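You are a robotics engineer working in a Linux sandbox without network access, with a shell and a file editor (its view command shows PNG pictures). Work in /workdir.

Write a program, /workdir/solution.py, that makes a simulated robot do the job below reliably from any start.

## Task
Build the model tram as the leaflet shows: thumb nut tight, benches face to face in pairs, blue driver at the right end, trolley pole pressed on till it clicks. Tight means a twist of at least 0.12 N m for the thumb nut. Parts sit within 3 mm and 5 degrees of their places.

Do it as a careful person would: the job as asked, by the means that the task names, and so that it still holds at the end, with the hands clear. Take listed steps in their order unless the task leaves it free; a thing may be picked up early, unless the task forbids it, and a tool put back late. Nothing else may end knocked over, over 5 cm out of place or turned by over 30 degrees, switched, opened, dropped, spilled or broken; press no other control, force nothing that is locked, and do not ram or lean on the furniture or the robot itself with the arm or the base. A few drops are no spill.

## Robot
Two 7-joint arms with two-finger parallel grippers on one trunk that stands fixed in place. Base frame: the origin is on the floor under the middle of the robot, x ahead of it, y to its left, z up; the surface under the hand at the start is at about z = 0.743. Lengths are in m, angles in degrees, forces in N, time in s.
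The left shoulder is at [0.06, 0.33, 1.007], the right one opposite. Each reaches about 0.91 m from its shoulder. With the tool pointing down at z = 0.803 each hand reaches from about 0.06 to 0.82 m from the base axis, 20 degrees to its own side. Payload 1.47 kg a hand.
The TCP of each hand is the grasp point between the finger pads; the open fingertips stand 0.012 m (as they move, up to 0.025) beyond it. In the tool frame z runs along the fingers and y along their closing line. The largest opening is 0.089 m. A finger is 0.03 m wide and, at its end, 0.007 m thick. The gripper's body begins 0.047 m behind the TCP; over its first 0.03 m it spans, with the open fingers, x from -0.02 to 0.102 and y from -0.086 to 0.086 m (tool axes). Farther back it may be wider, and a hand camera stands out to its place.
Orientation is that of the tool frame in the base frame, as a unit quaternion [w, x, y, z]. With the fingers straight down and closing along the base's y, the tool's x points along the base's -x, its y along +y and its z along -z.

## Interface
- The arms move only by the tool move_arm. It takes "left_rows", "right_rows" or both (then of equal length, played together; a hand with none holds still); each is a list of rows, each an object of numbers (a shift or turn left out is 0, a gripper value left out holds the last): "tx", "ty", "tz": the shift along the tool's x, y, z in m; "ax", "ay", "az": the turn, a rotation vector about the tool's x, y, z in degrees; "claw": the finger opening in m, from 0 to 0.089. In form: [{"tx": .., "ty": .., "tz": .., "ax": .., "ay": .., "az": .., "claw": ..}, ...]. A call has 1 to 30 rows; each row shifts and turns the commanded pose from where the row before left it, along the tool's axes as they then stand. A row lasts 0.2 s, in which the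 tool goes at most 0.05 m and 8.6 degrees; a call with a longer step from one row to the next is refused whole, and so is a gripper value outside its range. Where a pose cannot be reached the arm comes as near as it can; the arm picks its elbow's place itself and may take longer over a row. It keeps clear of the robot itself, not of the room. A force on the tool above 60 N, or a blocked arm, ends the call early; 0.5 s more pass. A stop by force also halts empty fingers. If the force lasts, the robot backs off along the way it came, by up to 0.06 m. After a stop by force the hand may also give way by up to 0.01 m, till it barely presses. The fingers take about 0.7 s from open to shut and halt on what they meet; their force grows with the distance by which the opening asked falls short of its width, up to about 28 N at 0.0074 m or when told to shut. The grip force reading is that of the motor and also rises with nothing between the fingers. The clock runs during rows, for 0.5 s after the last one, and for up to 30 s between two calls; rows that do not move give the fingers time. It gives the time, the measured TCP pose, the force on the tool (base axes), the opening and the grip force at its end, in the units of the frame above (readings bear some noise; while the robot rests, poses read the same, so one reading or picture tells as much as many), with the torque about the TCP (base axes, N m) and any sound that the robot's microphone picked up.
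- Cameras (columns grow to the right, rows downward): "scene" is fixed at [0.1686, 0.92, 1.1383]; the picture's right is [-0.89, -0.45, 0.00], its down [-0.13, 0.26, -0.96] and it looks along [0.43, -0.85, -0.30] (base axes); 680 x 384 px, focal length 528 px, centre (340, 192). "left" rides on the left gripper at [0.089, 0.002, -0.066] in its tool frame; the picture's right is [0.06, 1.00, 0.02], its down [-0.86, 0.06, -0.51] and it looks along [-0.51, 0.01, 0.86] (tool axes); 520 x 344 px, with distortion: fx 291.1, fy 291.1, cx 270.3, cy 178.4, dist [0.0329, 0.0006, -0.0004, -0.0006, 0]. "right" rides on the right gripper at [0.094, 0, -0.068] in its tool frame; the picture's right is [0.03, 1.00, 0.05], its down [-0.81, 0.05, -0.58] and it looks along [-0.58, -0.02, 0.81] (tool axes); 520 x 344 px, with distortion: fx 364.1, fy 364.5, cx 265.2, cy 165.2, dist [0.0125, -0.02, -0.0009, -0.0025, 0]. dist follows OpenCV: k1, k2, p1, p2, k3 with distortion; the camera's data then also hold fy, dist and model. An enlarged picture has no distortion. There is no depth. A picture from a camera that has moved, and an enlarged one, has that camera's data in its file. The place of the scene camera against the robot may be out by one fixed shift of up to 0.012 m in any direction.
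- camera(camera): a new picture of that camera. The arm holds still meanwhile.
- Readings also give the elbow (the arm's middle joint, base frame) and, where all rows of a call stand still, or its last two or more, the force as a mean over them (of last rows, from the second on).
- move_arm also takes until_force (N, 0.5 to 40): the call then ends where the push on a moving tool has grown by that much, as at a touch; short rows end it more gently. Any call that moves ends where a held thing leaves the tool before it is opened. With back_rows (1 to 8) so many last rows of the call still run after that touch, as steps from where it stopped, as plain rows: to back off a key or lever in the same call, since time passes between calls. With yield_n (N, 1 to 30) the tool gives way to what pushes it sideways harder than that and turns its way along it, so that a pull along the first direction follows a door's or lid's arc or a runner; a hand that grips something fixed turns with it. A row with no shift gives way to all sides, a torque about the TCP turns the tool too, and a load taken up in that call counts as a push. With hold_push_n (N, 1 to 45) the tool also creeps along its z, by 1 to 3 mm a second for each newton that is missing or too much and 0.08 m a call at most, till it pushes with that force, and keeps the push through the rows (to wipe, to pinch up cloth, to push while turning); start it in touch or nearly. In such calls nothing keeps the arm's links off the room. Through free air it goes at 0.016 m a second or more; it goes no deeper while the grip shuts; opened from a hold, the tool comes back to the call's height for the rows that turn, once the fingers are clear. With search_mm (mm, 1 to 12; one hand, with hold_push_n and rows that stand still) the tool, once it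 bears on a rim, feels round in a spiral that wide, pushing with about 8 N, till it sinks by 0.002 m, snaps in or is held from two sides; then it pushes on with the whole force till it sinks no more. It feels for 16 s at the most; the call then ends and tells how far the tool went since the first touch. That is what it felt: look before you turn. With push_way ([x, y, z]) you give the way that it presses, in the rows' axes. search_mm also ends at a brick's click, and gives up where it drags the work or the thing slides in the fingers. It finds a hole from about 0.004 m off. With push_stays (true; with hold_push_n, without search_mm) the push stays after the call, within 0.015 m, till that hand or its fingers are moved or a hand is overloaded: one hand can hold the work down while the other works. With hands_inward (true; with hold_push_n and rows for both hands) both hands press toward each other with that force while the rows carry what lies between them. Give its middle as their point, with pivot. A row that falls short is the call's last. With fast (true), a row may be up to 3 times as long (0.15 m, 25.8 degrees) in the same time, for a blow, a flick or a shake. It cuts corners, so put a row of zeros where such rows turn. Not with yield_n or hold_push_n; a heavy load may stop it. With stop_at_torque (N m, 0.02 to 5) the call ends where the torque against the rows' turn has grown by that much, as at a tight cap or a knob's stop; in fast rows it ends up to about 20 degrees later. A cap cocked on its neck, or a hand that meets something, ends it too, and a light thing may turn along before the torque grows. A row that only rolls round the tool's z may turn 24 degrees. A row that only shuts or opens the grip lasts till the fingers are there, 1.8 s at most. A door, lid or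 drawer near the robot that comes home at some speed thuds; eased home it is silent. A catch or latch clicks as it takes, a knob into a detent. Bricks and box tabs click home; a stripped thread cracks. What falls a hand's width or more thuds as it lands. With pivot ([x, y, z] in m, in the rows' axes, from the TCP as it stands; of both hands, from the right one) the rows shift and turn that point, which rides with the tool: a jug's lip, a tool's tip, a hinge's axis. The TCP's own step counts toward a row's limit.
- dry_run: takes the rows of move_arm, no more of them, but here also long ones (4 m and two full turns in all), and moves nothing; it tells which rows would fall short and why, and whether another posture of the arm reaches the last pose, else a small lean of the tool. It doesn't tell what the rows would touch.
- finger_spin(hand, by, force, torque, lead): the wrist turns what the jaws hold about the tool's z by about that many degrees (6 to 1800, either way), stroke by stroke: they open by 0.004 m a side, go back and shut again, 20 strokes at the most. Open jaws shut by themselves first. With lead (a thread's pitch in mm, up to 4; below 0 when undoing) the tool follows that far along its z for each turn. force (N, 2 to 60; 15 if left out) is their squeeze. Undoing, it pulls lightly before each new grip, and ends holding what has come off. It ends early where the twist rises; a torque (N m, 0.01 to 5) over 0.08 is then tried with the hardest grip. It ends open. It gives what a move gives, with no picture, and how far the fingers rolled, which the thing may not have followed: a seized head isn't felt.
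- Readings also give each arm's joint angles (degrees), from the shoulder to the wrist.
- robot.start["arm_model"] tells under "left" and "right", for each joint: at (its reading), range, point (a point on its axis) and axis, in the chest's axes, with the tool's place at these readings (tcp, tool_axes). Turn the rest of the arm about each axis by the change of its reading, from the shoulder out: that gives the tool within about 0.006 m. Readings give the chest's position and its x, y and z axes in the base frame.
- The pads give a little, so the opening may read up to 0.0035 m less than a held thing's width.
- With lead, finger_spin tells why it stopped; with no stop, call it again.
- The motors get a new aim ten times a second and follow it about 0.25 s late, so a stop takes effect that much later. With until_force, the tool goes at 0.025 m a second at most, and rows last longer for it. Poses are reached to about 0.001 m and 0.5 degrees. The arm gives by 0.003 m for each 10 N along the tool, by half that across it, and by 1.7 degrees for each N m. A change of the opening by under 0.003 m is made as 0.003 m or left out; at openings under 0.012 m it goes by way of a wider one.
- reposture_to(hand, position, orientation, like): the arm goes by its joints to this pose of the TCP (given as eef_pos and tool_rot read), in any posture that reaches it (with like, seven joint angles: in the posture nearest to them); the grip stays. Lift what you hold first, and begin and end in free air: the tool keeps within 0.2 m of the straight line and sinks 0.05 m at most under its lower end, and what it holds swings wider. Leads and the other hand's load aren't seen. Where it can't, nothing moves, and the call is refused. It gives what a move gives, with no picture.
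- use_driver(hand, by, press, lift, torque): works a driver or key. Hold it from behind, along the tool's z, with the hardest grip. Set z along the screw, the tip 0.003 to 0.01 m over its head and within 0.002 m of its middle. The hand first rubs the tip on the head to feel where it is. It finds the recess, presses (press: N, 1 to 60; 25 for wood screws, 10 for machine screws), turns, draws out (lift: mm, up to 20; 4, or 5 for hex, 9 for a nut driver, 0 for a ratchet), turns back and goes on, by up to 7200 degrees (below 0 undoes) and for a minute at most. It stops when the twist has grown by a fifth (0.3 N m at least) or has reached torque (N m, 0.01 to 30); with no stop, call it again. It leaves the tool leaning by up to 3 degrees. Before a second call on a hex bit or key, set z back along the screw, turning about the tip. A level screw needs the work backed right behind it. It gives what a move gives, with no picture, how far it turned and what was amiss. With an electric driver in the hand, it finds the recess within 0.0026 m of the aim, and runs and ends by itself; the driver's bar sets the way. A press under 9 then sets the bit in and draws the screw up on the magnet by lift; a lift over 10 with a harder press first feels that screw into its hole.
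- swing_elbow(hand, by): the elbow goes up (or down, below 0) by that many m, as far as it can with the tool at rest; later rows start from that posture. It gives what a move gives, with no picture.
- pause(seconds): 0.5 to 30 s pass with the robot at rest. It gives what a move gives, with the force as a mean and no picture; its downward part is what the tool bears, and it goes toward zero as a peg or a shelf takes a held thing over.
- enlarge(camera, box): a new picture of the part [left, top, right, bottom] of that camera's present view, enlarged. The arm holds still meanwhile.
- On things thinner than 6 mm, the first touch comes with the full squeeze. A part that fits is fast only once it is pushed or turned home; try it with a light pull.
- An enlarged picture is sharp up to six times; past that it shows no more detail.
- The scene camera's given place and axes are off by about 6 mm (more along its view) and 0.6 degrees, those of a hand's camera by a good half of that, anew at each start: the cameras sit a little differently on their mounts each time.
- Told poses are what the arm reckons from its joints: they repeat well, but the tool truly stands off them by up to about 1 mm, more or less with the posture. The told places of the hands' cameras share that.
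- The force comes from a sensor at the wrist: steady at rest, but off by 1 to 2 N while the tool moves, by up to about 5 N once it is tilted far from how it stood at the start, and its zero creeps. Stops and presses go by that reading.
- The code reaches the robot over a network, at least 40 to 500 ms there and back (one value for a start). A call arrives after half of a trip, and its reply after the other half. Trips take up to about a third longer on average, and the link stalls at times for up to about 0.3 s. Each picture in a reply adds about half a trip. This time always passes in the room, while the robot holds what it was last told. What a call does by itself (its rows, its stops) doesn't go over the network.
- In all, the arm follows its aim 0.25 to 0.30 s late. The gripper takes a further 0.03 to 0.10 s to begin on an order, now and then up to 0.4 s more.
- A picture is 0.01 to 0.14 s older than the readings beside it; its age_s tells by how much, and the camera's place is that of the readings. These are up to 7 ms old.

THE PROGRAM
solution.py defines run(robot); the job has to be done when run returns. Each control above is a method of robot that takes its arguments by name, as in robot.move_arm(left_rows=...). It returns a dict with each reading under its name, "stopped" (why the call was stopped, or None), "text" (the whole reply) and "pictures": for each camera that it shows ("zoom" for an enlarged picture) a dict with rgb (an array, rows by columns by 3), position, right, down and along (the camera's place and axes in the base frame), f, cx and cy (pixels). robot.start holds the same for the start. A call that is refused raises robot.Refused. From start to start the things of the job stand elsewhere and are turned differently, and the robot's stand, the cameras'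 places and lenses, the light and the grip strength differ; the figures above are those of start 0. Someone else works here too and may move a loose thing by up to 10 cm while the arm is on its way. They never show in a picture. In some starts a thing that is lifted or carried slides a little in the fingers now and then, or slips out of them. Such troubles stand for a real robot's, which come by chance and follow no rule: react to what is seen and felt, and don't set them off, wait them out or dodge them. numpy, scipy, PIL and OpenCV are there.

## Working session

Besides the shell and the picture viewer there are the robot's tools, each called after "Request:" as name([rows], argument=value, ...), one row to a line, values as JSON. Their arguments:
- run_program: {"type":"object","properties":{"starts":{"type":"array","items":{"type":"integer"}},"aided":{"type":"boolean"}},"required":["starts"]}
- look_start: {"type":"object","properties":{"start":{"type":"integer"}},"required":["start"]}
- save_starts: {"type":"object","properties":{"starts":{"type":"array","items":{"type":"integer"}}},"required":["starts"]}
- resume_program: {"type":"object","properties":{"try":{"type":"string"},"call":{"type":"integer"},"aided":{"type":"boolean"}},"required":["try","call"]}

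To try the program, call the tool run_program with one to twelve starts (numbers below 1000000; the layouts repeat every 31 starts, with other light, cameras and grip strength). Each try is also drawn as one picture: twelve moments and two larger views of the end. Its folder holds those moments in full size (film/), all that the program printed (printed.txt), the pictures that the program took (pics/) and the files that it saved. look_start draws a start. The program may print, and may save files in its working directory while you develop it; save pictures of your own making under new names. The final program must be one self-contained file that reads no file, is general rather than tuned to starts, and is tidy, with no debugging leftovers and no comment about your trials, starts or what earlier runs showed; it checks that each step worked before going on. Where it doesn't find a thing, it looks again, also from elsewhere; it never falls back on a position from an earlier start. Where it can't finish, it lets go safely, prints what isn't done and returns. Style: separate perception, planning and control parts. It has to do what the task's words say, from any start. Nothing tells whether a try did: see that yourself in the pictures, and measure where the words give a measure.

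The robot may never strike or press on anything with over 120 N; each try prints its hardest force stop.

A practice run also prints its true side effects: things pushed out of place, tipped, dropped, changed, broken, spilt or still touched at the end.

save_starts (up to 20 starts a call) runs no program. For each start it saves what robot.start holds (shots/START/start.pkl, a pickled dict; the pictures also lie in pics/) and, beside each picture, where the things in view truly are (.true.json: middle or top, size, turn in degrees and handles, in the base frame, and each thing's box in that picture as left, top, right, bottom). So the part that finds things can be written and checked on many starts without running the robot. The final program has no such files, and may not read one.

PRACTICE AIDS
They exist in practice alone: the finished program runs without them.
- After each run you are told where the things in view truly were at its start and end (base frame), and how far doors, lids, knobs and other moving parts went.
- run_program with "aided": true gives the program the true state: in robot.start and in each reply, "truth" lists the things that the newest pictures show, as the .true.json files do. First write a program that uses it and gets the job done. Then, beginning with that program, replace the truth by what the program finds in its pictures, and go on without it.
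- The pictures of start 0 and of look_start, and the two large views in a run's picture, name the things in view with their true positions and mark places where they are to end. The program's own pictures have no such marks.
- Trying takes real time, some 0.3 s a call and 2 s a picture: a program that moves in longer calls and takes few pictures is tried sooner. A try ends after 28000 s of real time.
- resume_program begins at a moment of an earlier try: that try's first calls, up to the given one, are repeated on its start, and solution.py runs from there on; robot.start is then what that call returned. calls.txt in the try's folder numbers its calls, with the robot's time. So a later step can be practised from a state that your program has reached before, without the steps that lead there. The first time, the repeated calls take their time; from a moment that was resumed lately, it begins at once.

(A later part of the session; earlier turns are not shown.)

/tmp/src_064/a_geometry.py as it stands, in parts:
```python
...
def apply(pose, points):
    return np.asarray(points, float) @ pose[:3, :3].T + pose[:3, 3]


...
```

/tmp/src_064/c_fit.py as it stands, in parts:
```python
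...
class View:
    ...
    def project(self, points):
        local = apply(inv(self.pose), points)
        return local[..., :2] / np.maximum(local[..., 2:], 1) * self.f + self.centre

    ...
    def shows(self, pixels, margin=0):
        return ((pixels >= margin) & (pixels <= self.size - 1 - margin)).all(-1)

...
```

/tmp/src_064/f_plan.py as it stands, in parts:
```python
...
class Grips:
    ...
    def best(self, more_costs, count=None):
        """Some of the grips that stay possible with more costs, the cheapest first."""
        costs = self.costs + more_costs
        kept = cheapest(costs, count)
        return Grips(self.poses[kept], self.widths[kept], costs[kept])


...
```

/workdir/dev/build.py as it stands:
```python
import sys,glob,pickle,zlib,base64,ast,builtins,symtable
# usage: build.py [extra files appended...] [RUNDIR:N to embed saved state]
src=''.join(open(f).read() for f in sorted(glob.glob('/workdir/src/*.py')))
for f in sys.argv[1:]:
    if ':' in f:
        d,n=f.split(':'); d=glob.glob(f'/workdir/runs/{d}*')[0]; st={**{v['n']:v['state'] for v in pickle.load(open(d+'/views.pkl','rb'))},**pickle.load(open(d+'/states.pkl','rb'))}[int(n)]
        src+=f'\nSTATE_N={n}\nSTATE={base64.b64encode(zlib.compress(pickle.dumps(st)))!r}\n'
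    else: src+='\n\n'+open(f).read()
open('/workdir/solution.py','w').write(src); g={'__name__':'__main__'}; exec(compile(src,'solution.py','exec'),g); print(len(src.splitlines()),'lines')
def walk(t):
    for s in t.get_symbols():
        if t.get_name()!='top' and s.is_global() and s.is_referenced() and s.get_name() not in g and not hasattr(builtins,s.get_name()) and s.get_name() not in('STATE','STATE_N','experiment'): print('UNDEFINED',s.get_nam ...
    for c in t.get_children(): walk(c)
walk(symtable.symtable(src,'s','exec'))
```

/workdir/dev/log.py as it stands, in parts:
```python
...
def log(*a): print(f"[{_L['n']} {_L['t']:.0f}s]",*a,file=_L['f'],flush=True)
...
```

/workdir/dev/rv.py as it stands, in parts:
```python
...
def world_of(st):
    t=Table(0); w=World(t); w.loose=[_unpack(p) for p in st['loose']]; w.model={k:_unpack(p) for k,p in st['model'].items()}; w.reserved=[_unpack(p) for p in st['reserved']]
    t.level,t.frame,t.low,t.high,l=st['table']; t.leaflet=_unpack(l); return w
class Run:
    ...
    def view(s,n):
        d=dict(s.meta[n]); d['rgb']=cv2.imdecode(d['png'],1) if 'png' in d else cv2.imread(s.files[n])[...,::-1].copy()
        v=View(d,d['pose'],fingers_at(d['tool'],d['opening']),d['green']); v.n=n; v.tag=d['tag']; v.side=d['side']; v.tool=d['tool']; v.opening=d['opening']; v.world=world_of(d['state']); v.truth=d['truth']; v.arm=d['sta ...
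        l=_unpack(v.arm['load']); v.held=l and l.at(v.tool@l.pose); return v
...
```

Request:
run_program(starts=[177,178,179,180,181,182,183,184,185,186,187,188], aided=true)

```text
start 177: the program ran to its end; ended at 1565 s after 973 calls; force stops 0; side effects: none; picture: runs/064_start177/film.png
truly, at the start (base frame, m): cobbled plinth middle [0.611, -0.007, 0.774], turned -87.0 degrees; wheelset middle [0.435, -0.266, 0.753], turned 176.0 degrees; wheelset middle [0.517, -0.348, 0.753], turned 170.0 degrees; tram truck middle [0.463, 0.143, 0.755], turned -69.0 degrees; tram floor middle [0.459, -0.08, 0.746], turned -82.0 degrees; tram bench middle [0.586, -0.405, 0.757], turned 14.0 degrees; tram bench middle [0.673, 0.152, 0.757], turned -160.0 degrees; tram bench middle [0.43, -0.394, 0.757], turned -77.0 degrees; tram bench middle [0.63, 0.435, 0.757], turned 61.0 degrees; driver figure middle [0.518, -0.3, 0.762], turned -29.0 degrees; passenger figure middle [0.551, -0.198, 0.762], turned -79.0 degrees; tram side middle [0.627, 0.314, 0.774], turned -69.0 degrees; tram side middle [0.668, 0.33, 0.774], turned 111.0 degrees; tram cab middle [0.747, -0.261, 0.77], turned -20.0 degrees; tram cab middle [0.734, -0.089, 0.77], turned 81.0 degrees; tram roof middle [0.769, 0.089, 0.758], turned -95.0 degrees
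truly, at the end (base frame, m): cobbled plinth middle [0.614, -0.014, 0.774], turned -87.0 degrees; tram truck middle [0.615, -0.014, 0.779], turned -87.0 degrees; tram floor middle [0.615, -0.014, 0.79], turned -87.0 degrees; tram bench middle [0.616, -0.038, 0.804], turned -87.0 degrees; tram bench middle [0.611, 0.039, 0.804], turned -87.0 degrees; tram bench middle [0.618, -0.068, 0.804], turned 93.0 degrees; tram bench middle [0.613, 0.009, 0.804], turned 93.0 degrees; driver figure middle [0.618, -0.088, 0.809], turned -119.0 degrees; passenger figure middle [0.611, 0.06, 0.809], turned -14.0 degrees; tram side middle [0.594, -0.015, 0.817], turned -87.0 degrees; tram side middle [0.636, -0.013, 0.817], turned 93.0 degrees; tram cab middle [0.62, -0.11, 0.817], turned -87.0 degrees; tram cab middle [0.61, 0.08, 0.817], turned 93.0 degrees; tram roof middle [0.615, -0.015, 0.855], turned 93.0 degrees; destination box middle [0.61, 0.079, 0.856], turned 93.0 degrees; destination box middle [0.62, -0.109, 0.856], turned -87.0 degrees
Setback: the fingers did not close on the pole
The tram is built.

start 178: the program ran to its end; ended at 1656 s after 945 calls; force stops 0; side effects: none; picture: runs/064_start178/film.png
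truly, at the start (base frame, m): cobbled plinth middle [0.642, 0.007, 0.778], turned 50.0 degrees; wheelset middle [0.777, -0.311, 0.757], turned -128.0 degrees; wheelset middle [0.675, 0.51, 0.757], turned 169.0 degrees; tram truck middle [0.525, 0.616, 0.759], turned 150.0 degrees; tram floor middle [0.469, 0.041, 0.75], turned -93.0 degrees; tram bench middle [0.404, -0.115, 0.761], turned -94.0 degrees; tram bench middle [0.392, -0.171, 0.761], turned 94.0 degrees; tram bench middle [0.442, -0.256, 0.761], turned -78.0 degrees; tram bench middle [0.398, 0.062, 0.761], turned 78.0 degrees; driver figure middle [0.505, -0.412, 0.766], turned 117.0 degrees; passenger figure middle [0.408, -0.343, 0.766], turned 5.0 degrees; tram side middle [0.562, 0.398, 0.778], turned -121.0 degrees; tram side middle [0.6, 0.376, 0.778], turned 59.0 degrees; tram cab middle [0.442, -0.19, 0.774], turned -32.0 degrees; tram cab middle [0.669, -0.151, 0.774], turned -88.0 degrees; tram roof middle [0.798, 0.407, 0.762], turned -124.0 degrees
truly, at the end (base frame, m): cobbled plinth middle [0.578, -0.002, 0.778], turned 80.0 degrees; wheelset middle [0.573, -0.034, 0.774], turned -101.0 degrees; tram truck middle [0.578, -0.002, 0.783], turned 79.0 degrees; tram floor middle [0.579, -0.002, 0.794], turned -101.0 degrees; tram bench middle [0.584, 0.022, 0.808], turned 79.0 degrees; tram bench middle [0.589, 0.051, 0.808], turned -101.0 degrees; tram bench middle [0.574, -0.025, 0.808], turned -101.0 degrees; tram bench middle [0.569, -0.055, 0.808], turned 79.0 degrees; driver figure middle [0.593, 0.071, 0.813], turned -165.0 degrees; passenger figure middle [0.565, -0.075, 0.813], turned -108.0 degrees; tram side middle [0.6, -0.006, 0.821], turned 79.0 degrees; tram side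 middle [0.558, 0.002, 0.821], turned -101.0 degrees; tram cab middle [0.597, 0.091, 0.821], turned 79.0 degrees; tram cab middle [0.561, -0.096, 0.821], turned -101.0 degrees; tram roof middle [0.579, -0.003, 0.859], turned -101.0 degrees; destination box middle [0.597, 0.09, 0.86], turned 80.0 degrees
The tram is built.

start 179: the program ran to its end; ended at 1583 s after 982 calls; force stops 0; side effects: none; picture: runs/064_start179/film.png
truly, at the start (base frame, m): cobbled plinth middle [0.692, 0.045, 0.763], turned -106.0 degrees; wheelset middle [0.729, -0.198, 0.742], turned 41.0 degrees; wheelset middle [0.598, -0.316, 0.742], turned 5.0 degrees; tram truck middle [0.534, 0.282, 0.744], turned -86.0 degrees; tram floor middle [0.488, 0.088, 0.735], turned -98.0 degrees; tram bench middle [0.509, -0.092, 0.745], turned 146.0 degrees; tram bench middle [0.633, -0.146, 0.745], turned -123.0 degrees; tram bench middle [0.623, 0.406, 0.745], turned -25.0 degrees; tram bench middle [0.528, -0.303, 0.745], turned 99.0 degrees; driver figure middle [0.676, -0.146, 0.751], turned -156.0 degrees; passenger figure middle [0.528, -0.148, 0.751], turned -81.0 degrees; tram side middle [0.609, 0.285, 0.763], turned -94.0 degrees; tram side middle [0.653, 0.282, 0.763], turned 86.0 degrees; tram cab middle [0.642, -0.391, 0.759], turned -95.0 degrees; tram cab middle [0.6, 0.111, 0.759], turned 4.0 degrees; tram roof middle [0.833, 0.367, 0.746], turned -55.0 degrees
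truly, at the end (base frame, m): cobbled plinth middle [0.619, 0.038, 0.763], turned -93.0 degrees; tram truck middle [0.618, 0.039, 0.768], turned 87.0 degrees; tram floor middle [0.619, 0.039, 0.779], turned 87.0 degrees; tram bench middle [0.621, 0.092, 0.792], turned -93.0 degrees; tram bench middle [0.618, 0.015, 0.792], turned -93.0 degrees; tram bench middle [0.617, -0.015, 0.792], turned 87.0 degrees; tram bench middle [0.62, 0.062, 0.792], turned 87.0 degrees; driver figure middle [0.615, -0.035, 0.797], turned 113.0 degrees; passenger figure middle [0.622, 0.112, 0.797], turned -14.0 degrees; tram side middle [0.598, 0.04, 0.806], turned -93.0 degrees; tram side middle [0.64, 0.037, 0.806], turned 87.0 degrees; tram cab middle [0.614, -0.057, 0.806], turned -93.0 degrees; tram cab middle [0.623, 0.134, 0.806], turned 87.0 degrees; tram roof middle [0.619, 0.038, 0.843], turned -93.0 degrees; destination box middle [0.623, 0.132, 0.844], turned 88.0 degrees; destination box middle [0.615, -0.056, 0.844], turned -93.0 degrees
The tram is built.

start 180: the program ran to its end; ended at 1448 s after 952 calls; force stops 0; side effects: none; picture: runs/064_start180/film.png
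truly, at the start (base frame, m): cobbled plinth middle [0.662, 0.074, 0.771], turned 50.0 degrees; wheelset middle [0.603, 0.482, 0.75], turned -115.0 degrees; wheelset middle [0.644, -0.113, 0.75], turned -90.0 degrees; tram truck middle [0.436, 0.28, 0.752], turned 113.0 degrees; tram floor middle [0.428, 0.036, 0.743], turned -110.0 degrees; tram bench middle [0.452, -0.162, 0.754], turned 167.0 degrees; tram bench middle [0.523, -0.173, 0.754], turned 35.0 degrees; tram bench middle [0.574, -0.113, 0.754], turned 58.0 degrees; tram bench middle [0.347, -0.41, 0.754], turned -77.0 degrees; driver figure middle [0.413, -0.314, 0.759], turned -69.0 degrees; passenger figure middle [0.396, -0.194, 0.759], turned -78.0 degrees; tram side middle [0.584, 0.335, 0.771], turned -109.0 degrees; tram side middle [0.626, 0.321, 0.771], turned 71.0 degrees; tram cab middle [0.494, -0.291, 0.767], turned 0.0 degrees; tram cab middle [0.4, -0.241, 0.767], turned -47.0 degrees; tram roof middle [0.732, 0.34, 0.755], turned -108.0 degrees
truly, at the end (base frame, m): cobbled plinth middle [0.563, 0.017, 0.771], turned 78.0 degrees; wheelset middle [0.555, -0.014, 0.767], turned -102.0 degrees; wheelset middle [0.57, 0.049, 0.767], turned -102.0 degrees; tram truck middle [0.564, 0.018, 0.776], turned 78.0 degrees; tram floor middle [0.564, 0.018, 0.787], turned -102.0 degrees; tram bench middle [0.568, 0.041, 0.801], turned 78.0 degrees; tram bench middle [0.552, -0.035, 0.801], turned 78.0 degrees; tram bench middle [0.558, -0.006, 0.801], turned -102.0 degrees; tram bench middle [0.574, 0.07, 0.801], turned -102.0 degrees; passenger figure middle [0.548, -0.054, 0.806], turned 83.0 degrees; tram side middle [0.584, 0.013, 0.814], turned 78.0 degrees; tram side middle [0.543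, 0.022, 0.814], turned -102.0 degrees; tram cab middle [0.544, -0.076, 0.814], turned -102.0 degrees; tram cab middle [0.584, 0.111, 0.814], turned 78.0 degrees; tram roof middle [0.564, 0.017, 0.852], turned -102.0 degrees; destination box middle [0.544, -0.075, 0.853], turned -102.0 degrees
Setback: the nut lies a little differently
Setback: the bench is not where it was
The tram is built.

start 181: the program ran to its end; ended at 1682 s after 947 calls; force stops 0; side effects: none; picture: runs/064_start181/film.png
truly, at the start (base frame, m): cobbled plinth middle [0.619, -0.07, 0.777], turned 101.0 degrees; wheelset middle [0.42, -0.416, 0.756], turned -71.0 degrees; wheelset middle [0.507, -0.358, 0.756], turned -143.0 degrees; tram truck middle [0.454, 0.086, 0.758], turned -163.0 degrees; tram floor middle [0.495, -0.093, 0.749], turned -66.0 degrees; tram bench middle [0.417, -0.14, 0.76], turned -105.0 degrees; tram bench middle [0.431, -0.263, 0.76], turned -58.0 degrees; tram bench middle [0.559, 0.464, 0.76], turned 78.0 degrees; tram bench middle [0.375, 0.474, 0.76], turned -65.0 degrees; driver figure middle [0.557, -0.232, 0.765], turned -168.0 degrees; passenger figure middle [0.496, -0.26, 0.765], turned -129.0 degrees; tram side middle [0.503, 0.249, 0.777], turned -84.0 degrees; tram side middle [0.547, 0.254, 0.777], turned 96.0 degrees; tram cab middle [0.807, -0.342, 0.773], turned 26.0 degrees; tram cab middle [0.466, -0.308, 0.773], turned 93.0 degrees; tram roof middle [0.672, 0.389, 0.761], turned -5.0 degrees
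truly, at the end (base frame, m): cobbled plinth middle [0.617, -0.067, 0.777], turned 100.0 degrees; tram truck middle [0.617, -0.067, 0.782], turned 100.0 degrees; tram floor middle [0.618, -0.068, 0.793], turned -80.0 degrees; tram bench middle [0.627, -0.12, 0.807], turned 100.0 degrees; tram bench middle [0.622, -0.091, 0.807], turned -80.0 degrees; tram bench middle [0.614, -0.044, 0.807], turned 100.0 degrees; tram bench middle [0.609, -0.015, 0.807], turned -80.0 degrees; driver figure middle [0.605, 0.005, 0.812], turned -75.0 degrees; passenger figure middle [0.631, -0.14, 0.812], turned 109.0 degrees; tram side middle [0.597, -0.071, 0.82], turned -80.0 degrees; tram side middle [0.639, -0.064, 0.82], turned 100.0 degrees; tram cab middle [0.634, -0.161, 0.82], turned -80.0 degrees; tram cab middle [0.601, 0.026, 0.82], turned 100.0 degrees; tram roof middle [0.618, -0.067, 0.858], turned -80.0 degrees; destination box middle [0.602, 0.026, 0.859], turned -80.0 degrees; destination box middle [0.635, -0.16, 0.859], turned -80.0 degrees
Setback: the pole slipped out of the fingers
The tram is built.

start 182: the program ran to its end; ended at 1813 s after 1043 calls; force stops 0; side effects: none; picture: runs/064_start182/film.png
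truly, at the start (base frame, m): cobbled plinth middle [0.677, 0.089, 0.778], turned 94.0 degrees; wheelset middle [0.536, 0.383, 0.757], turned 64.0 degrees; wheelset middle [0.637, -0.259, 0.757], turned 159.0 degrees; tram truck middle [0.492, 0.32, 0.759], turned 175.0 degrees; tram floor middle [0.509, 0.105, 0.75], turned 74.0 degrees; tram bench middle [0.549, -0.166, 0.761], turned 53.0 degrees; tram bench middle [0.6, -0.059, 0.761], turned -48.0 degrees; tram bench middle [0.646, 0.308, 0.761], turned -11.0 degrees; tram bench middle [0.547, -0.418, 0.761], turned -70.0 degrees; driver figure middle [0.64, -0.102, 0.766], turned 113.0 degrees; passenger figure middle [0.589, -0.202, 0.766], turned -176.0 degrees; tram side middle [0.598, 0.435, 0.778], turned -91.0 degrees; tram side middle [0.642, 0.435, 0.778], turned 89.0 degrees; tram cab middle [0.505, -0.323, 0.774], turned 97.0 degrees; tram cab middle [0.735, -0.085, 0.774], turned -30.0 degrees; tram roof middle [0.871, 0.404, 0.762], turned -23.0 degrees
truly, at the end (base frame, m): cobbled plinth middle [0.639, 0.119, 0.778], turned 79.0 degrees; wheelset middle [0.633, 0.088, 0.774], turned 78.0 degrees; wheelset middle [0.646, 0.15, 0.774], turned 79.0 degrees; tram truck middle [0.64, 0.119, 0.783], turned -101.0 degrees; tram floor middle [0.639, 0.119, 0.794], turned 79.0 degrees; tram bench middle [0.63, 0.066, 0.808], turned 79.0 degrees; tram bench middle [0.635, 0.096, 0.808], turned -100.0 degrees; tram bench middle [0.644, 0.143, 0.808], turned 79.0 degrees; tram bench middle [0.65, 0.172, 0.808], turned -100.0 degrees; driver figure middle [0.654, 0.192, 0.813], turned -10.0 degrees; passenger figure middle [0.626, 0.046, 0.813], turned 57.0 degrees; tram side middle [0.618, 0.123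, 0.821], turned -101.0 degrees; tram side middle [0.66, 0.115, 0.821], turned 79.0 degrees; tram cab middle [0.658, 0.212, 0.821], turned 79.0 degrees; tram cab middle [0.622, 0.025, 0.821], turned -101.0 degrees; tram roof middle [0.64, 0.119, 0.859], turned -101.0 degrees
The tram is built.

start 183: the program ran to its end; ended at 1847 s after 1155 calls; force stops 0; side effects: none; picture: runs/064_start183/film.png
truly, at the start (base frame, m): cobbled plinth middle [0.678, 0.186, 0.773], turned 95.0 degrees; wheelset middle [0.526, 0.024, 0.752], turned -2.0 degrees; wheelset middle [0.596, 0.346, 0.752], turned -31.0 degrees; tram truck middle [0.428, 0.692, 0.754], turned 168.0 degrees; tram floor middle [0.456, 0.187, 0.745], turned -75.0 degrees; tram bench middle [0.565, 0.638, 0.756], turned 32.0 degrees; tram bench middle [0.674, 0.002, 0.756], turned 134.0 degrees; tram bench middle [0.593, -0.168, 0.756], turned -95.0 degrees; tram bench middle [0.641, -0.031, 0.756], turned -70.0 degrees; driver figure middle [0.663, -0.067, 0.761], turned -131.0 degrees; passenger figure middle [0.692, -0.298, 0.761], turned -42.0 degrees; tram side middle [0.53, 0.489, 0.773], turned -82.0 degrees; tram side middle [0.574, 0.494, 0.773], turned 98.0 degrees; tram cab middle [0.564, 0.11, 0.769], turned -87.0 degrees; tram cab middle [0.738, -0.04, 0.769], turned -92.0 degrees; tram roof middle [0.809, 0.523, 0.757], turned -74.0 degrees
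truly, at the end (base frame, m): cobbled plinth middle [0.52, 0.076, 0.773], turned 96.0 degrees; wheelset middle [0.516, 0.108, 0.769], turned 96.0 degrees; wheelset middle [0.525, 0.044, 0.769], turned -84.0 degrees; tram truck middle [0.521, 0.076, 0.778], turned 96.0 degrees; tram floor middle [0.521, 0.076, 0.789], turned -84.0 degrees; tram bench middle [0.515, 0.129, 0.803], turned -84.0 degrees; tram bench middle [0.523, 0.053, 0.803], turned -84.0 degrees; tram bench middle [0.526, 0.023, 0.803], turned 96.0 degrees; tram bench middle [0.518, 0.1, 0.803], turned 96.0 degrees; driver figure middle [0.513, 0.149, 0.808], turned -17.0 degrees; passenger figure middle [0.528, 0.003, 0.808], turned -146.0 degrees; tram side middle [0.542, 0.079, 0.816], turned 96.0 degrees; tram side middle [0.5, 0.074, 0.816], turned -84.0 degrees; tram cab middle [0.511, 0.171, 0.816], turned 96.0 degrees; tram cab middle [0.531, -0.018, 0.816], turned -84.0 degrees; tram roof middle [0.522, 0.075, 0.854], turned 96.0 degrees
Setback: the bench slipped out of the fingers
Setback: the trolley pole slid too far in the fingers
The tram is built.

start 184: the program ran to its end; ended at 1897 s after 973 calls; force stops 0; side effects: none; picture: runs/064_start184/film.png
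truly, at the start (base frame, m): cobbled plinth middle [0.736, 0.001, 0.768], turned 2.0 degrees; wheelset middle [0.564, -0.211, 0.747], turned 125.0 degrees; wheelset middle [0.703, 0.466, 0.747], turned 22.0 degrees; tram truck middle [0.526, 0.14, 0.749], turned 157.0 degrees; tram floor middle [0.497, -0.027, 0.74], turned 77.0 degrees; tram bench middle [0.757, -0.262, 0.751], turned -36.0 degrees; tram bench middle [0.688, -0.115, 0.751], turned 10.0 degrees; tram bench middle [0.542, -0.35, 0.751], turned 7.0 degrees; tram bench middle [0.5, -0.251, 0.751], turned 63.0 degrees; driver figure middle [0.684, 0.384, 0.756], turned -10.0 degrees; passenger figure middle [0.503, -0.176, 0.756], turned 26.0 degrees; tram side middle [0.651, 0.179, 0.768], turned -69.0 degrees; tram side middle [0.692, 0.195, 0.768], turned 111.0 degrees; tram cab middle [0.824, -0.188, 0.764], turned 88.0 degrees; tram cab middle [0.6, -0.287, 0.764], turned -32.0 degrees; tram roof middle [0.921, 0.293, 0.752], turned 85.0 degrees
truly, at the end (base frame, m): cobbled plinth middle [0.58, 0.037, 0.768], turned -75.0 degrees; wheelset middle [0.591, 0.007, 0.764], turned -75.0 degrees; wheelset middle [0.572, 0.068, 0.764], turned -75.0 degrees; tram truck middle [0.581, 0.037, 0.773], turned 106.0 degrees; tram floor middle [0.581, 0.037, 0.784], turned -74.0 degrees; tram bench middle [0.596, -0.014, 0.798], turned 106.0 degrees; tram bench middle [0.587, 0.014, 0.798], turned -74.0 degrees; tram bench middle [0.574, 0.06, 0.798], turned 106.0 degrees; tram bench middle [0.566, 0.089, 0.798], turned -74.0 degrees; driver figure middle [0.601, -0.033, 0.803], turned -83.0 degrees; passenger figure middle [0.56, 0.108, 0.803], turned -167.0 degrees; tram side middle [0.601, 0.043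, 0.811], turned 106.0 degrees; tram side middle [0.561, 0.031, 0.811], turned -74.0 degrees; tram cab middle [0.554, 0.128, 0.811], turned 106.0 degrees; tram cab middle [0.607, -0.054, 0.811], turned -74.0 degrees; tram roof middle [0.58, 0.037, 0.849], turned 106.0 degrees
Setback: the nut lies a little differently
The tram is built.

start 185: the program ran to its end; ended at 1613 s after 952 calls; force stops 0; side effects: none; picture: runs/064_start185/film.png
truly, at the start (base frame, m): cobbled plinth middle [0.704, 0.003, 0.769], turned 111.0 degrees; wheelset middle [0.695, -0.384, 0.748], turned -101.0 degrees; wheelset middle [0.594, -0.18, 0.748], turned -167.0 degrees; tram truck middle [0.489, 0.258, 0.75], turned 22.0 degrees; tram floor middle [0.551, 0.028, 0.741], turned -87.0 degrees; tram bench middle [0.632, 0.481, 0.751], turned -111.0 degrees; tram bench middle [0.51, -0.165, 0.751], turned -45.0 degrees; tram bench middle [0.664, -0.449, 0.751], turned -138.0 degrees; tram bench middle [0.526, -0.288, 0.751], turned 63.0 degrees; driver figure middle [0.472, -0.285, 0.757], turned 55.0 degrees; passenger figure middle [0.611, 0.213, 0.757], turned -102.0 degrees; tram side middle [0.597, 0.343, 0.769], turned -103.0 degrees; tram side middle [0.64, 0.333, 0.769], turned 77.0 degrees; tram cab middle [0.646, -0.168, 0.765], turned 180.0 degrees; tram cab middle [0.532, -0.212, 0.765], turned -174.0 degrees; tram roof middle [0.745, 0.293, 0.752], turned 90.0 degrees
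truly, at the end (base frame, m): cobbled plinth middle [0.6, 0.019, 0.769], turned 96.0 degrees; wheelset middle [0.603, -0.013, 0.765], turned -84.0 degrees; tram truck middle [0.599, 0.019, 0.774], turned -84.0 degrees; tram floor middle [0.599, 0.019, 0.785], turned -84.0 degrees; tram bench middle [0.605, -0.034, 0.798], turned 95.0 degrees; tram bench middle [0.595, 0.072, 0.798], turned -84.0 degrees; tram bench middle [0.602, -0.005, 0.798], turned -84.0 degrees; tram bench middle [0.597, 0.043, 0.798], turned 96.0 degrees; driver figure middle [0.592, 0.093, 0.804], turned 123.0 degrees; passenger figure middle [0.606, -0.055, 0.804], turned 145.0 degrees; tram side middle [0.621, 0.021, 0.812], turned 96.0 degrees; tram side middle [0.579, 0.016, 0.812], turned -84.0 degrees; tram cab middle [0.609, -0.076, 0.812], turned -84.0 degrees; tram cab middle [0.59, 0.114, 0.812], turned 96.0 degrees; tram roof middle [0.6, 0.019, 0.849], turned -84.0 degrees; destination box middle [0.61, -0.075, 0.85], turned -85.0 degrees
The tram is built.

start 186: the program ran to its end; ended at 1910 s after 1047 calls; force stops 0; side effects: none; picture: runs/064_start186/film.png
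truly, at the start (base frame, m): cobbled plinth middle [0.716, -0.049, 0.775], turned -1.0 degrees; wheelset middle [0.514, 0.362, 0.754], turned -136.0 degrees; wheelset middle [0.527, -0.206, 0.754], turned -142.0 degrees; tram truck middle [0.543, 0.275, 0.756], turned -2.0 degrees; tram floor middle [0.513, 0.029, 0.747], turned -101.0 degrees; tram bench middle [0.804, -0.204, 0.758], turned -159.0 degrees; tram bench middle [0.669, 0.502, 0.758], turned -87.0 degrees; tram bench middle [0.454, -0.384, 0.758], turned -178.0 degrees; driver figure middle [0.451, -0.299, 0.763], turned 8.0 degrees; passenger figure middle [0.497, -0.113, 0.763], turned 60.0 degrees; tram side middle [0.67, 0.334, 0.775], turned -96.0 degrees; tram side middle [0.714, 0.33, 0.775], turned 84.0 degrees; tram cab middle [0.851, -0.333, 0.771], turned -18.0 degrees; tram cab middle [0.62, -0.392, 0.771], turned 81.0 degrees; tram roof middle [0.879, 0.366, 0.759], turned -7.0 degrees; destination box middle [0.69, -0.439, 0.752], turned 66.0 degrees
truly, at the end (base frame, m): cobbled plinth middle [0.582, 0.037, 0.775], turned -77.0 degrees; wheelset middle [0.575, 0.068, 0.771], turned 103.0 degrees; tram truck middle [0.583, 0.037, 0.78], turned -77.0 degrees; tram floor middle [0.582, 0.037, 0.791], turned 103.0 degrees; tram bench middle [0.588, 0.014, 0.805], turned -77.0 degrees; tram bench middle [0.578, 0.06, 0.805], turned 103.0 degrees; tram bench middle [0.595, -0.015, 0.805], turned 103.0 degrees; tram bench middle [0.57, 0.089, 0.805], turned -77.0 degrees; driver figure middle [0.599, -0.035, 0.81], turned -65.0 degrees; passenger figure middle [0.566, 0.109, 0.81], turned 139.0 degrees; tram side middle [0.562, 0.032, 0.818], turned -77.0 degrees; tram side middle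 [0.603, 0.041, 0.818], turned 103.0 degrees; tram cab middle [0.561, 0.13, 0.818], turned 103.0 degrees; tram cab middle [0.603, -0.056, 0.818], turned -77.0 degrees; tram roof middle [0.581, 0.038, 0.856], turned -77.0 degrees; destination box middle [0.56, 0.13, 0.857], turned 103.0 degrees
Setback: the trolley pole points aside
The tram is built.

start 187: the program ran to its end; ended at 1624 s after 936 calls; force stops 0; side effects: none; picture: runs/064_start187/film.png
truly, at the start (base frame, m): cobbled plinth middle [0.738, -0.174, 0.767], turned -98.0 degrees; wheelset middle [0.707, -0.585, 0.746], turned 94.0 degrees; wheelset middle [0.704, 0.384, 0.746], turned -79.0 degrees; tram truck middle [0.556, 0.065, 0.748], turned 177.0 degrees; tram floor middle [0.577, -0.11, 0.739], turned -89.0 degrees; tram bench middle [0.502, -0.304, 0.75], turned 2.0 degrees; tram bench middle [0.545, -0.32, 0.75], turned 129.0 degrees; tram bench middle [0.55, -0.463, 0.75], turned 143.0 degrees; tram bench middle [0.505, -0.458, 0.75], turned 151.0 degrees; driver figure middle [0.675, -0.342, 0.755], turned 127.0 degrees; passenger figure middle [0.481, -0.347, 0.755], turned -70.0 degrees; tram side middle [0.673, 0.178, 0.767], turned -97.0 degrees; tram side middle [0.717, 0.173, 0.767], turned 83.0 degrees; tram cab middle [0.618, -0.364, 0.763], turned -86.0 degrees; tram cab middle [0.562, -0.544, 0.763], turned 121.0 degrees; tram roof middle [0.882, 0.251, 0.751], turned 148.0 degrees
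truly, at the end (base frame, m): cobbled plinth middle [0.558, -0.122, 0.767], turned -98.0 degrees; wheelset middle [0.564, -0.091, 0.763], turned 82.0 degrees; tram truck middle [0.559, -0.122, 0.772], turned 81.0 degrees; tram floor middle [0.558, -0.122, 0.783], turned -99.0 degrees; tram bench middle [0.55, -0.176, 0.797], turned 81.0 degrees; tram bench middle [0.567, -0.069, 0.797], turned -99.0 degrees; tram bench middle [0.554, -0.146, 0.797], turned -99.0 degrees; tram bench middle [0.563, -0.098, 0.797], turned 81.0 degrees; driver figure middle [0.547, -0.195, 0.802], turned 13.0 degrees; passenger figure middle [0.57, -0.05, 0.802], turned 16.0 degrees; tram side middle [0.579, -0.126, 0.81], turned 81.0 degrees; tram side middle [0.538, -0.119, 0.81], turned -99.0 degrees; tram cab middle [0.544, -0.216, 0.81], turned -99.0 degrees; tram cab middle [0.573, -0.028, 0.81], turned 81.0 degrees; tram roof middle [0.559, -0.121, 0.848], turned 81.0 degrees; destination box middle [0.544, -0.214, 0.849], turned 81.0 degrees
The tram is built.

start 188: the program ran to its end; ended at 2018 s after 1087 calls; force stops 0; side effects: none; picture: runs/064_start188/film.png
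truly, at the start (base frame, m): cobbled plinth middle [0.646, 0.052, 0.768], turned 126.0 degrees; wheelset middle [0.346, 0.359, 0.747], turned -34.0 degrees; wheelset middle [0.528, -0.208, 0.747], turned -83.0 degrees; tram truck middle [0.381, 0.205, 0.749], turned 96.0 degrees; tram floor middle [0.469, -0.01, 0.74], turned -92.0 degrees; tram bench middle [0.616, -0.132, 0.751], turned -180.0 degrees; tram bench middle [0.442, -0.297, 0.751], turned -147.0 degrees; tram bench middle [0.73, -0.196, 0.751], turned -140.0 degrees; tram bench middle [0.462, -0.441, 0.751], turned -156.0 degrees; driver figure middle [0.462, -0.166, 0.756], turned 82.0 degrees; passenger figure middle [0.416, -0.332, 0.756], turned 112.0 degrees; tram side middle [0.515, 0.268, 0.768], turned -59.0 degrees; tram side middle [0.552, 0.291, 0.768], turned 121.0 degrees; tram cab middle [0.385, -0.492, 0.764], turned 170.0 degrees; tram cab middle [0.651, -0.19, 0.764], turned 149.0 degrees; tram roof middle [0.779, 0.364, 0.752], turned -63.0 degrees
truly, at the end (base frame, m): cobbled plinth middle [0.599, 0.019, 0.768], turned 95.0 degrees; wheelset middle [0.603, -0.013, 0.764], turned -85.0 degrees; tram truck middle [0.599, 0.019, 0.773], turned -85.0 degrees; tram floor middle [0.598, 0.019, 0.784], turned -85.0 degrees; tram bench middle [0.603, -0.034, 0.798], turned 95.0 degrees; tram bench middle [0.593, 0.073, 0.798], turned -85.0 degrees; tram bench middle [0.6, -0.004, 0.798], turned -85.0 degrees; tram bench middle [0.597, 0.043, 0.798], turned 95.0 degrees; driver figure middle [0.592, 0.094, 0.803], turned 158.0 degrees; passenger figure middle [0.605, -0.055, 0.803], turned 14.0 degrees; tram side middle [0.577, 0.018, 0.811], turned -85.0 degrees; tram side middle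 [0.62, 0.021, 0.811], turned 95.0 degrees; tram cab middle [0.607, -0.075, 0.811], turned -85.0 degrees; tram cab middle [0.59, 0.114, 0.811], turned 95.0 degrees; tram roof middle [0.599, 0.02, 0.849], turned -85.0 degrees; destination box middle [0.607, -0.073, 0.85], turned 95.0 degrees
Setback: the fingers did not close on the nut
Setback: the bench slipped out of the fingers
Setback: the bench slipped out of the fingers
Setback: the pole is not where it was
The tram is built.
```

```bash
cd /workdir; ls shots | tr '\n' ' '; ls runs | head -20 | tr '\n' ' '; df -h /workdir | tail -1
```

```text
0 1 10 1000 1001 11 12 13 14 15 16 17 18 19 2 20 21 22 23 24 25 26 27 28 29 3 30 31 32 33 4 5 6 62 63 64 7 8 9 95 003_start0 004_start0 006_start0 007_start4 008_start4 009_start4 010_start0 010_start1 011_start1 012_start12 012_start13 012_start2 012_start3 012_start5 012_start7 012_start8 012_start9 013_start2 014_start7 015_start7 /dev/vda        252G  8.1G   74G  10% /
```

```bash
cd /workdir/dev && cat > /tmp/q.py <<'E'
import sys; sys.path.insert(0,'/workdir/dev')
from rv import *
ims=[]
for s in range(177,189):
    R=Run(f'064_start{s}'); best=None
    last=world_of(R.meta[max(R.meta)]['state']); L=last.table.leaflet
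    lo,hi=L.shape.low,L.shape.high
    q=apply(L.pose,[(165,hi[1],285),(165,lo[1],285),(0,lo[1],0),(0,hi[1],0)])
    for n in list(R.meta)[:6]:
        v=R.view(n); g=np.array([a*q[0]+(1-a)*q[3]+b*(q[1]-q[0]) for a in np.linspace(0,1,8) for b in np.linspace(0,1,8)]); c=v.shows(v.project(g)).mean()
        if not best or c>best[0]: best=(c,n,v)
    c,n,v=best; H=cv2.getPerspectiveTransform(v.project(q).astype(np.float32),np.float32([(0,0),(400,0),(400,300),(0,300)]))
    ims.append(cv2.warpPerspective(cv2.imread(R.files[n]),H,(400,300)))
cv2.imwrite('/workdir/dev/v/a.png',np.vstack([np.hstack(ims[i:i+4]) for i in (0,4,8)]))
ims=[]
for s in range(177,183):
    R=Run(f'064_start{s}')
    for line in open(R.dir+'/log.txt'):
        if '_fit_or_forget driver' in line or '_fit_or_forget passenger' in line:
            n=int(line[1:].split()[0]); ims.append(cv2.resize(cv2.imread(R.files[n]),(390,260)))
cv2.imwrite('/workdir/dev/v/b.png',np.vstack([np.hstack(ims[i:i+4]) for i in (0,4)]))
E
python3 /tmp/q.py
```

```text
(no output)
```

View /workdir/dev/v/a.png

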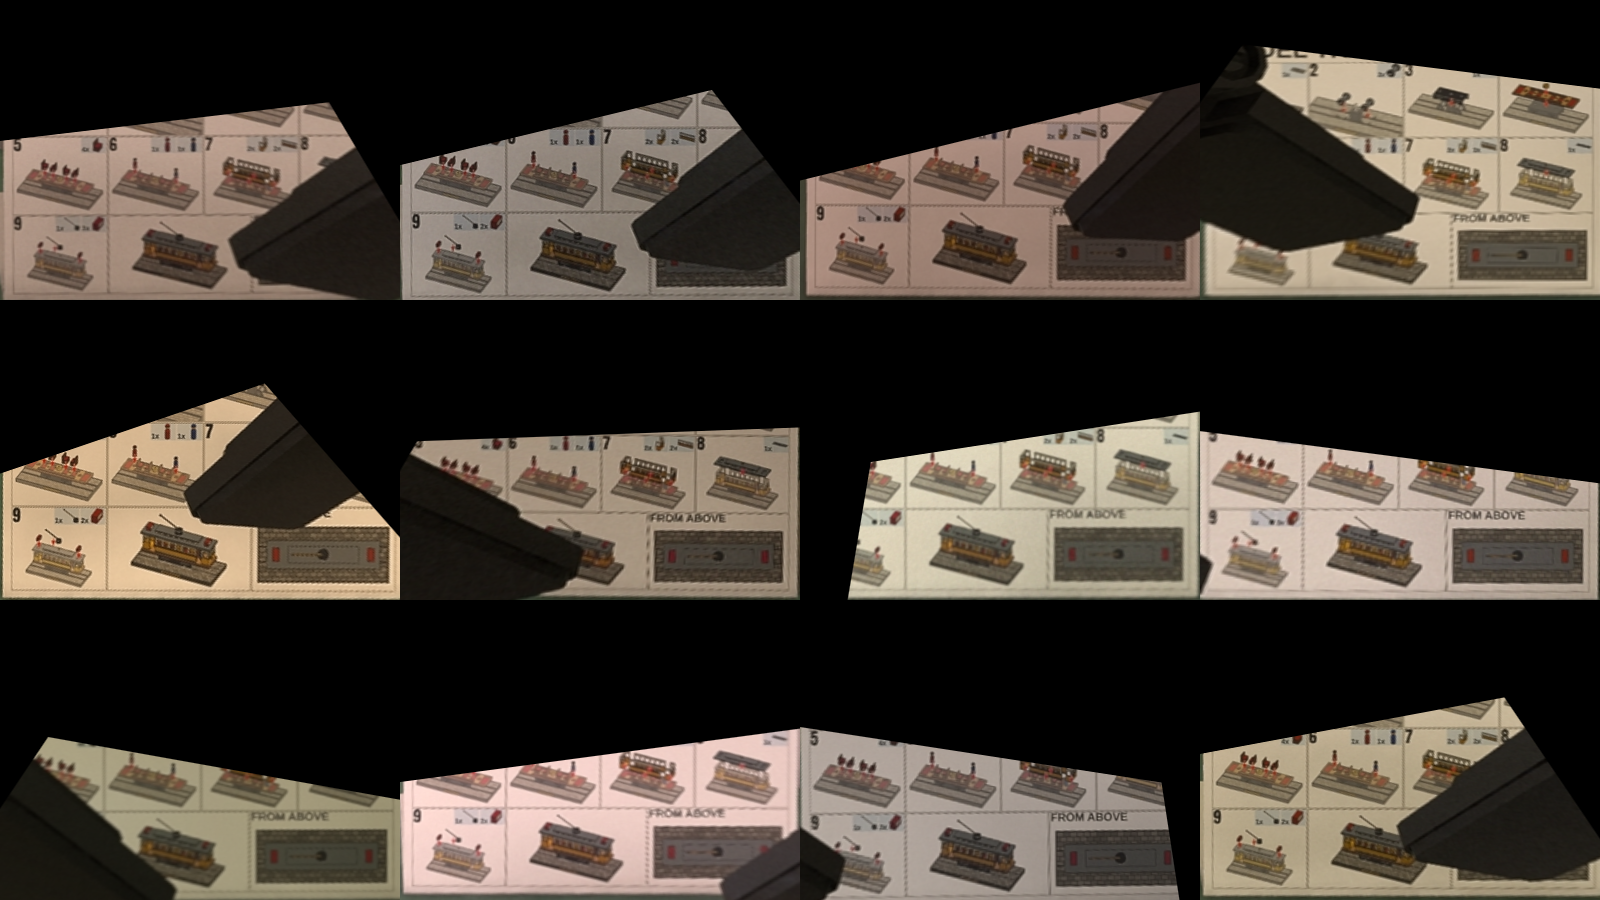

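View /workdir/dev/v/b.png

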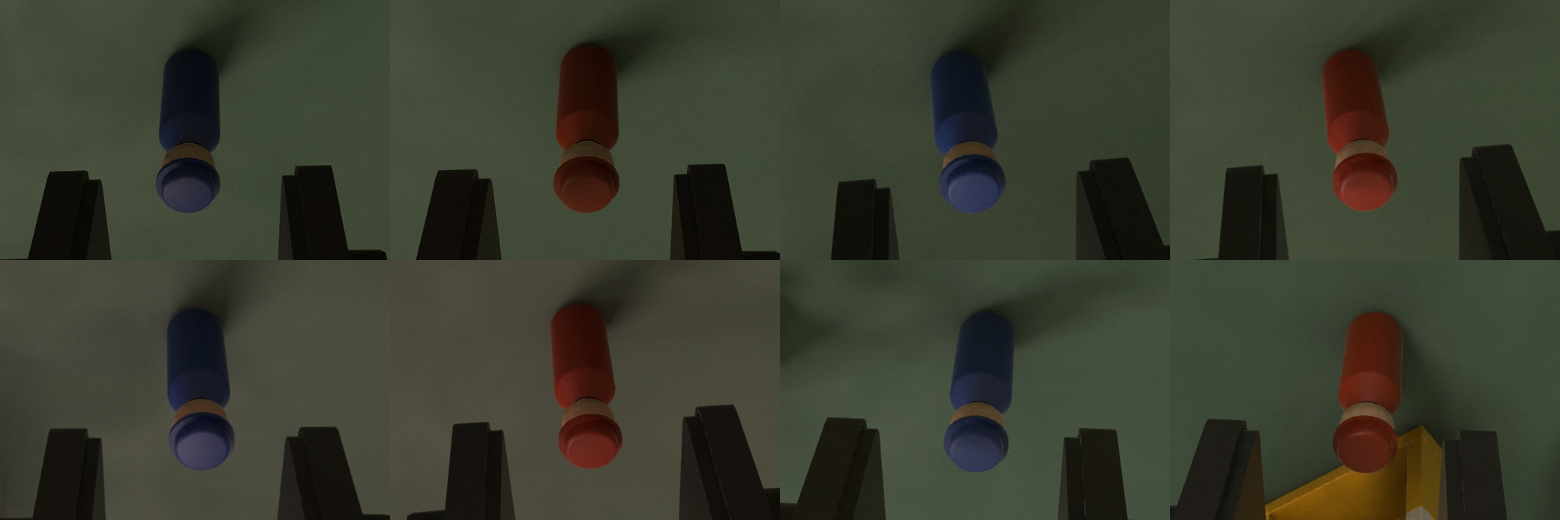

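```bash
cd /workdir && python3 dev/build.py && awk 'length>120{c++} length>125{d++} length>130{e++} END{print c,d,e}' solution.py && awk 'length>125{print FILENAME":"FNR": "$0}' src/*.py; python3 - <<'E'
import ast,re,collections
src=open('/workdir/solution.py').read(); t=ast.parse(src)
words=collections.Counter(re.findall(r'[A-Za-z_]\w*',src))
for n in ast.walk(t):
    if isinstance(n,(ast.FunctionDef,ast.ClassDef)) and words[n.name]<2: print('unused',n.name)
    if isinstance(n,ast.Name) and isinstance(n.ctx,ast.Store) and words[n.id]<2: print('unused',n.id)
    if isinstance(n,ast.Attribute) and isinstance(n.ctx,ast.Store) and words[n.attr]<2: print('unused',n.attr)
    if isinstance(n,ast.alias) and words[n.asname or n.name]<2: print('unused import',n.name)
    if isinstance(n,ast.FunctionDef):
        names=collections.Counter(x.id for x in ast.walk(n) if isinstance(x,ast.Name) and isinstance(x.ctx,ast.Load))
        for x in ast.walk(n):
            v=x.id if isinstance(x,ast.Name) and isinstance(x.ctx,ast.Store) else x.arg if isinstance(x,ast.arg) else None
            if v and v not in names and v not in('_','self'): print('unused local',v,'in',n.name)
        if n.end_lineno-n.lineno>35: print('long',n.name,n.end_lineno-n.lineno)
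E
grep -n -i -E "start [0-9]|trial|debug|TODO|open\(|pickle|truth" solution.py
```

```text
3242 lines
59 27 7
src/b_kit.py:255:     + across(56, [unit(Z - 0.08 * Y)], (0, -42, 42, -58, 58), [-1], [28]) + across(56, [unit(Z + 0.04 * Y)], (0, -42, 42, -58, 58), zs=[28]),
src/b_kit.py:259:     'box': across(26, [Y], zs=[10]) + across(26, [Y], (-4.5, 4.5), zs=(1.5, 14.7)) + across(12, [X], ys=(0, -8, 8), zs=(4, 11)),
src/d_detect.py:126:         return [blob for blob in self.blobs() if self.wholeness(blob) > 0.9 or self.view.shows(blob, self.view.size / 3).any()]
src/d_detect.py:262:         variants = [Sighting([evidence], Body(guess.kind, guess.pose, shape), reach=7) for shape in VARIANTS.get(guess.kind, ())]
src/d_fallen.py:61:         middles[:, 2] = np.maximum(middles[:, 2], level - 2 - (turns.as_matrix()[:, 2] @ (shape.hull - shape.middle).T).min(1))
src/d_fallen.py:70:         if not any(norm(gap(pose @ likeness, other, shape.middle)) < 25 for other in distinct for likeness in likenesses(kind)):
src/d_fallen.py:80:         news = np.mean([portraits_of(kind).explained_areas(body.pose[None], evidence, evidence.lead) for evidence in evidences])
src/f_plan.py:202:     return tip @ fingertip_first(np.array([turn(Z * roll) @ turn(Y * lean) @ DOWN for roll in rolls for lean in range(-50, 51, 25)]))
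src/f_plan.py:284:         self.terrain, self.ground = Terrain(world.table, others), Terrain(world.table, [*others, *world.reserved, *kept_free])
src/f_plan.py:330:             plans += [Plan(costs[k], side, self.body, grips.poses[k], grips.widths[k], manner='rough') for k in cheapest(costs, 12)]
src/f_plan.py:364:         return any((self.terrain.headroom(pose @ grips.poses[grips.widths == width], width + SPREAD, side, (8, 22)) > 0.4).any()
src/f_plan.py:396:                 if len(taken) < 12 and not {('goal', row), ('grip', k)} & taken and self._fits(tools[row, k], grips.widths[k], side):
src/f_plan.py:435:             cost + (grips.costs + picks + lean_costs(rest @ release @ grips.poses) + barred_by_table(grips, rest @ release)).min()
src/f_plan.py:446:         return by_cost(plan for cost, release in ways for plan in self.moves(goals @ release, costs + cost + 1.5 * onward + 4))
src/f_plan.py:452:             pairs = (grips.costs + self._picks[giver])[:, None] + handover_costs(self.kind) + self._seating_costs(seat, taker)
src/f_plan.py:474:         ways = {taker: np.stack([takes @ BACKED_OFF, takes], 2), giver: np.stack([gives, STEP_ASIDE[giver] @ gives @ BACKED_OFF], 2)}
src/f_plan.py:508:                 clearing = Planner(world, other, kept_free=[Body('stray', shift(*body.middle), Shape([rod(320, 1, 'wood')]))])
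src/f_plan.py:534:     costs = np.where((room > 0) & (apart > 0), effort(tools, side) + 20 / room.clip(1, 40) + 100 / apart.clip(1, 120), np.inf)
src/f_plan.py:590:     handle, way = model.get('floor') or model.get('truck') or model['plinth'], (world.reserved[0].pose - model['plinth'].pose)[:2, 3]
src/g_control.py:175:         like[[0, 4, 6]] = SIDES[self.side] * np.array([-heading(posture.wrist - shoulder(self.side)), posture.twist, posture.roll])
src/h_eyes.py:93:             spots += list(apply(world.model['floor'].pose, [(x, y, 15 - abs(y)) for y in (0, -40, 40) for x in (-75, 0, 75)]))
src/h_eyes.py:153:             if wide.covered[blob[:, 1], blob[:, 0]].mean() < 0.2 and any(close.sharpness(b) > 0.4 for b in close.main_blobs()):
src/h_eyes.py:300:         """Looks at the parts that are in doubt; strikes those that have left their seats from the model, and returns them."""
src/h_eyes.py:340:         snug, free = (Fit(part, views, self.world.known(part), freedom, reach) for freedom, reach in ((SEATED, 2), (LET_GO, 5)))
src/i_hands.py:283:         costs = np.array([[Posture(tool, arm.side).strain + norm(gap(tool, arm.pose)) / 100 for tool in tools] for arm in arms])
src/j_job.py:55:         unsure = [self.hands.put_away(self.rig.use(arm.side), len(setbacks) > 2) for arm in self.rig.arms.values() if arm.load]
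src/j_job.py:126:         """Follows the first plan whose grip has not failed twice, once its part has been looked at; tells if there is one."""
unused run
1885:        return itertools.islice((plan for plan in by_cost(plans) if self._is_open(plan.goal)), 3)
1893:    def _is_open(self, pose):
```

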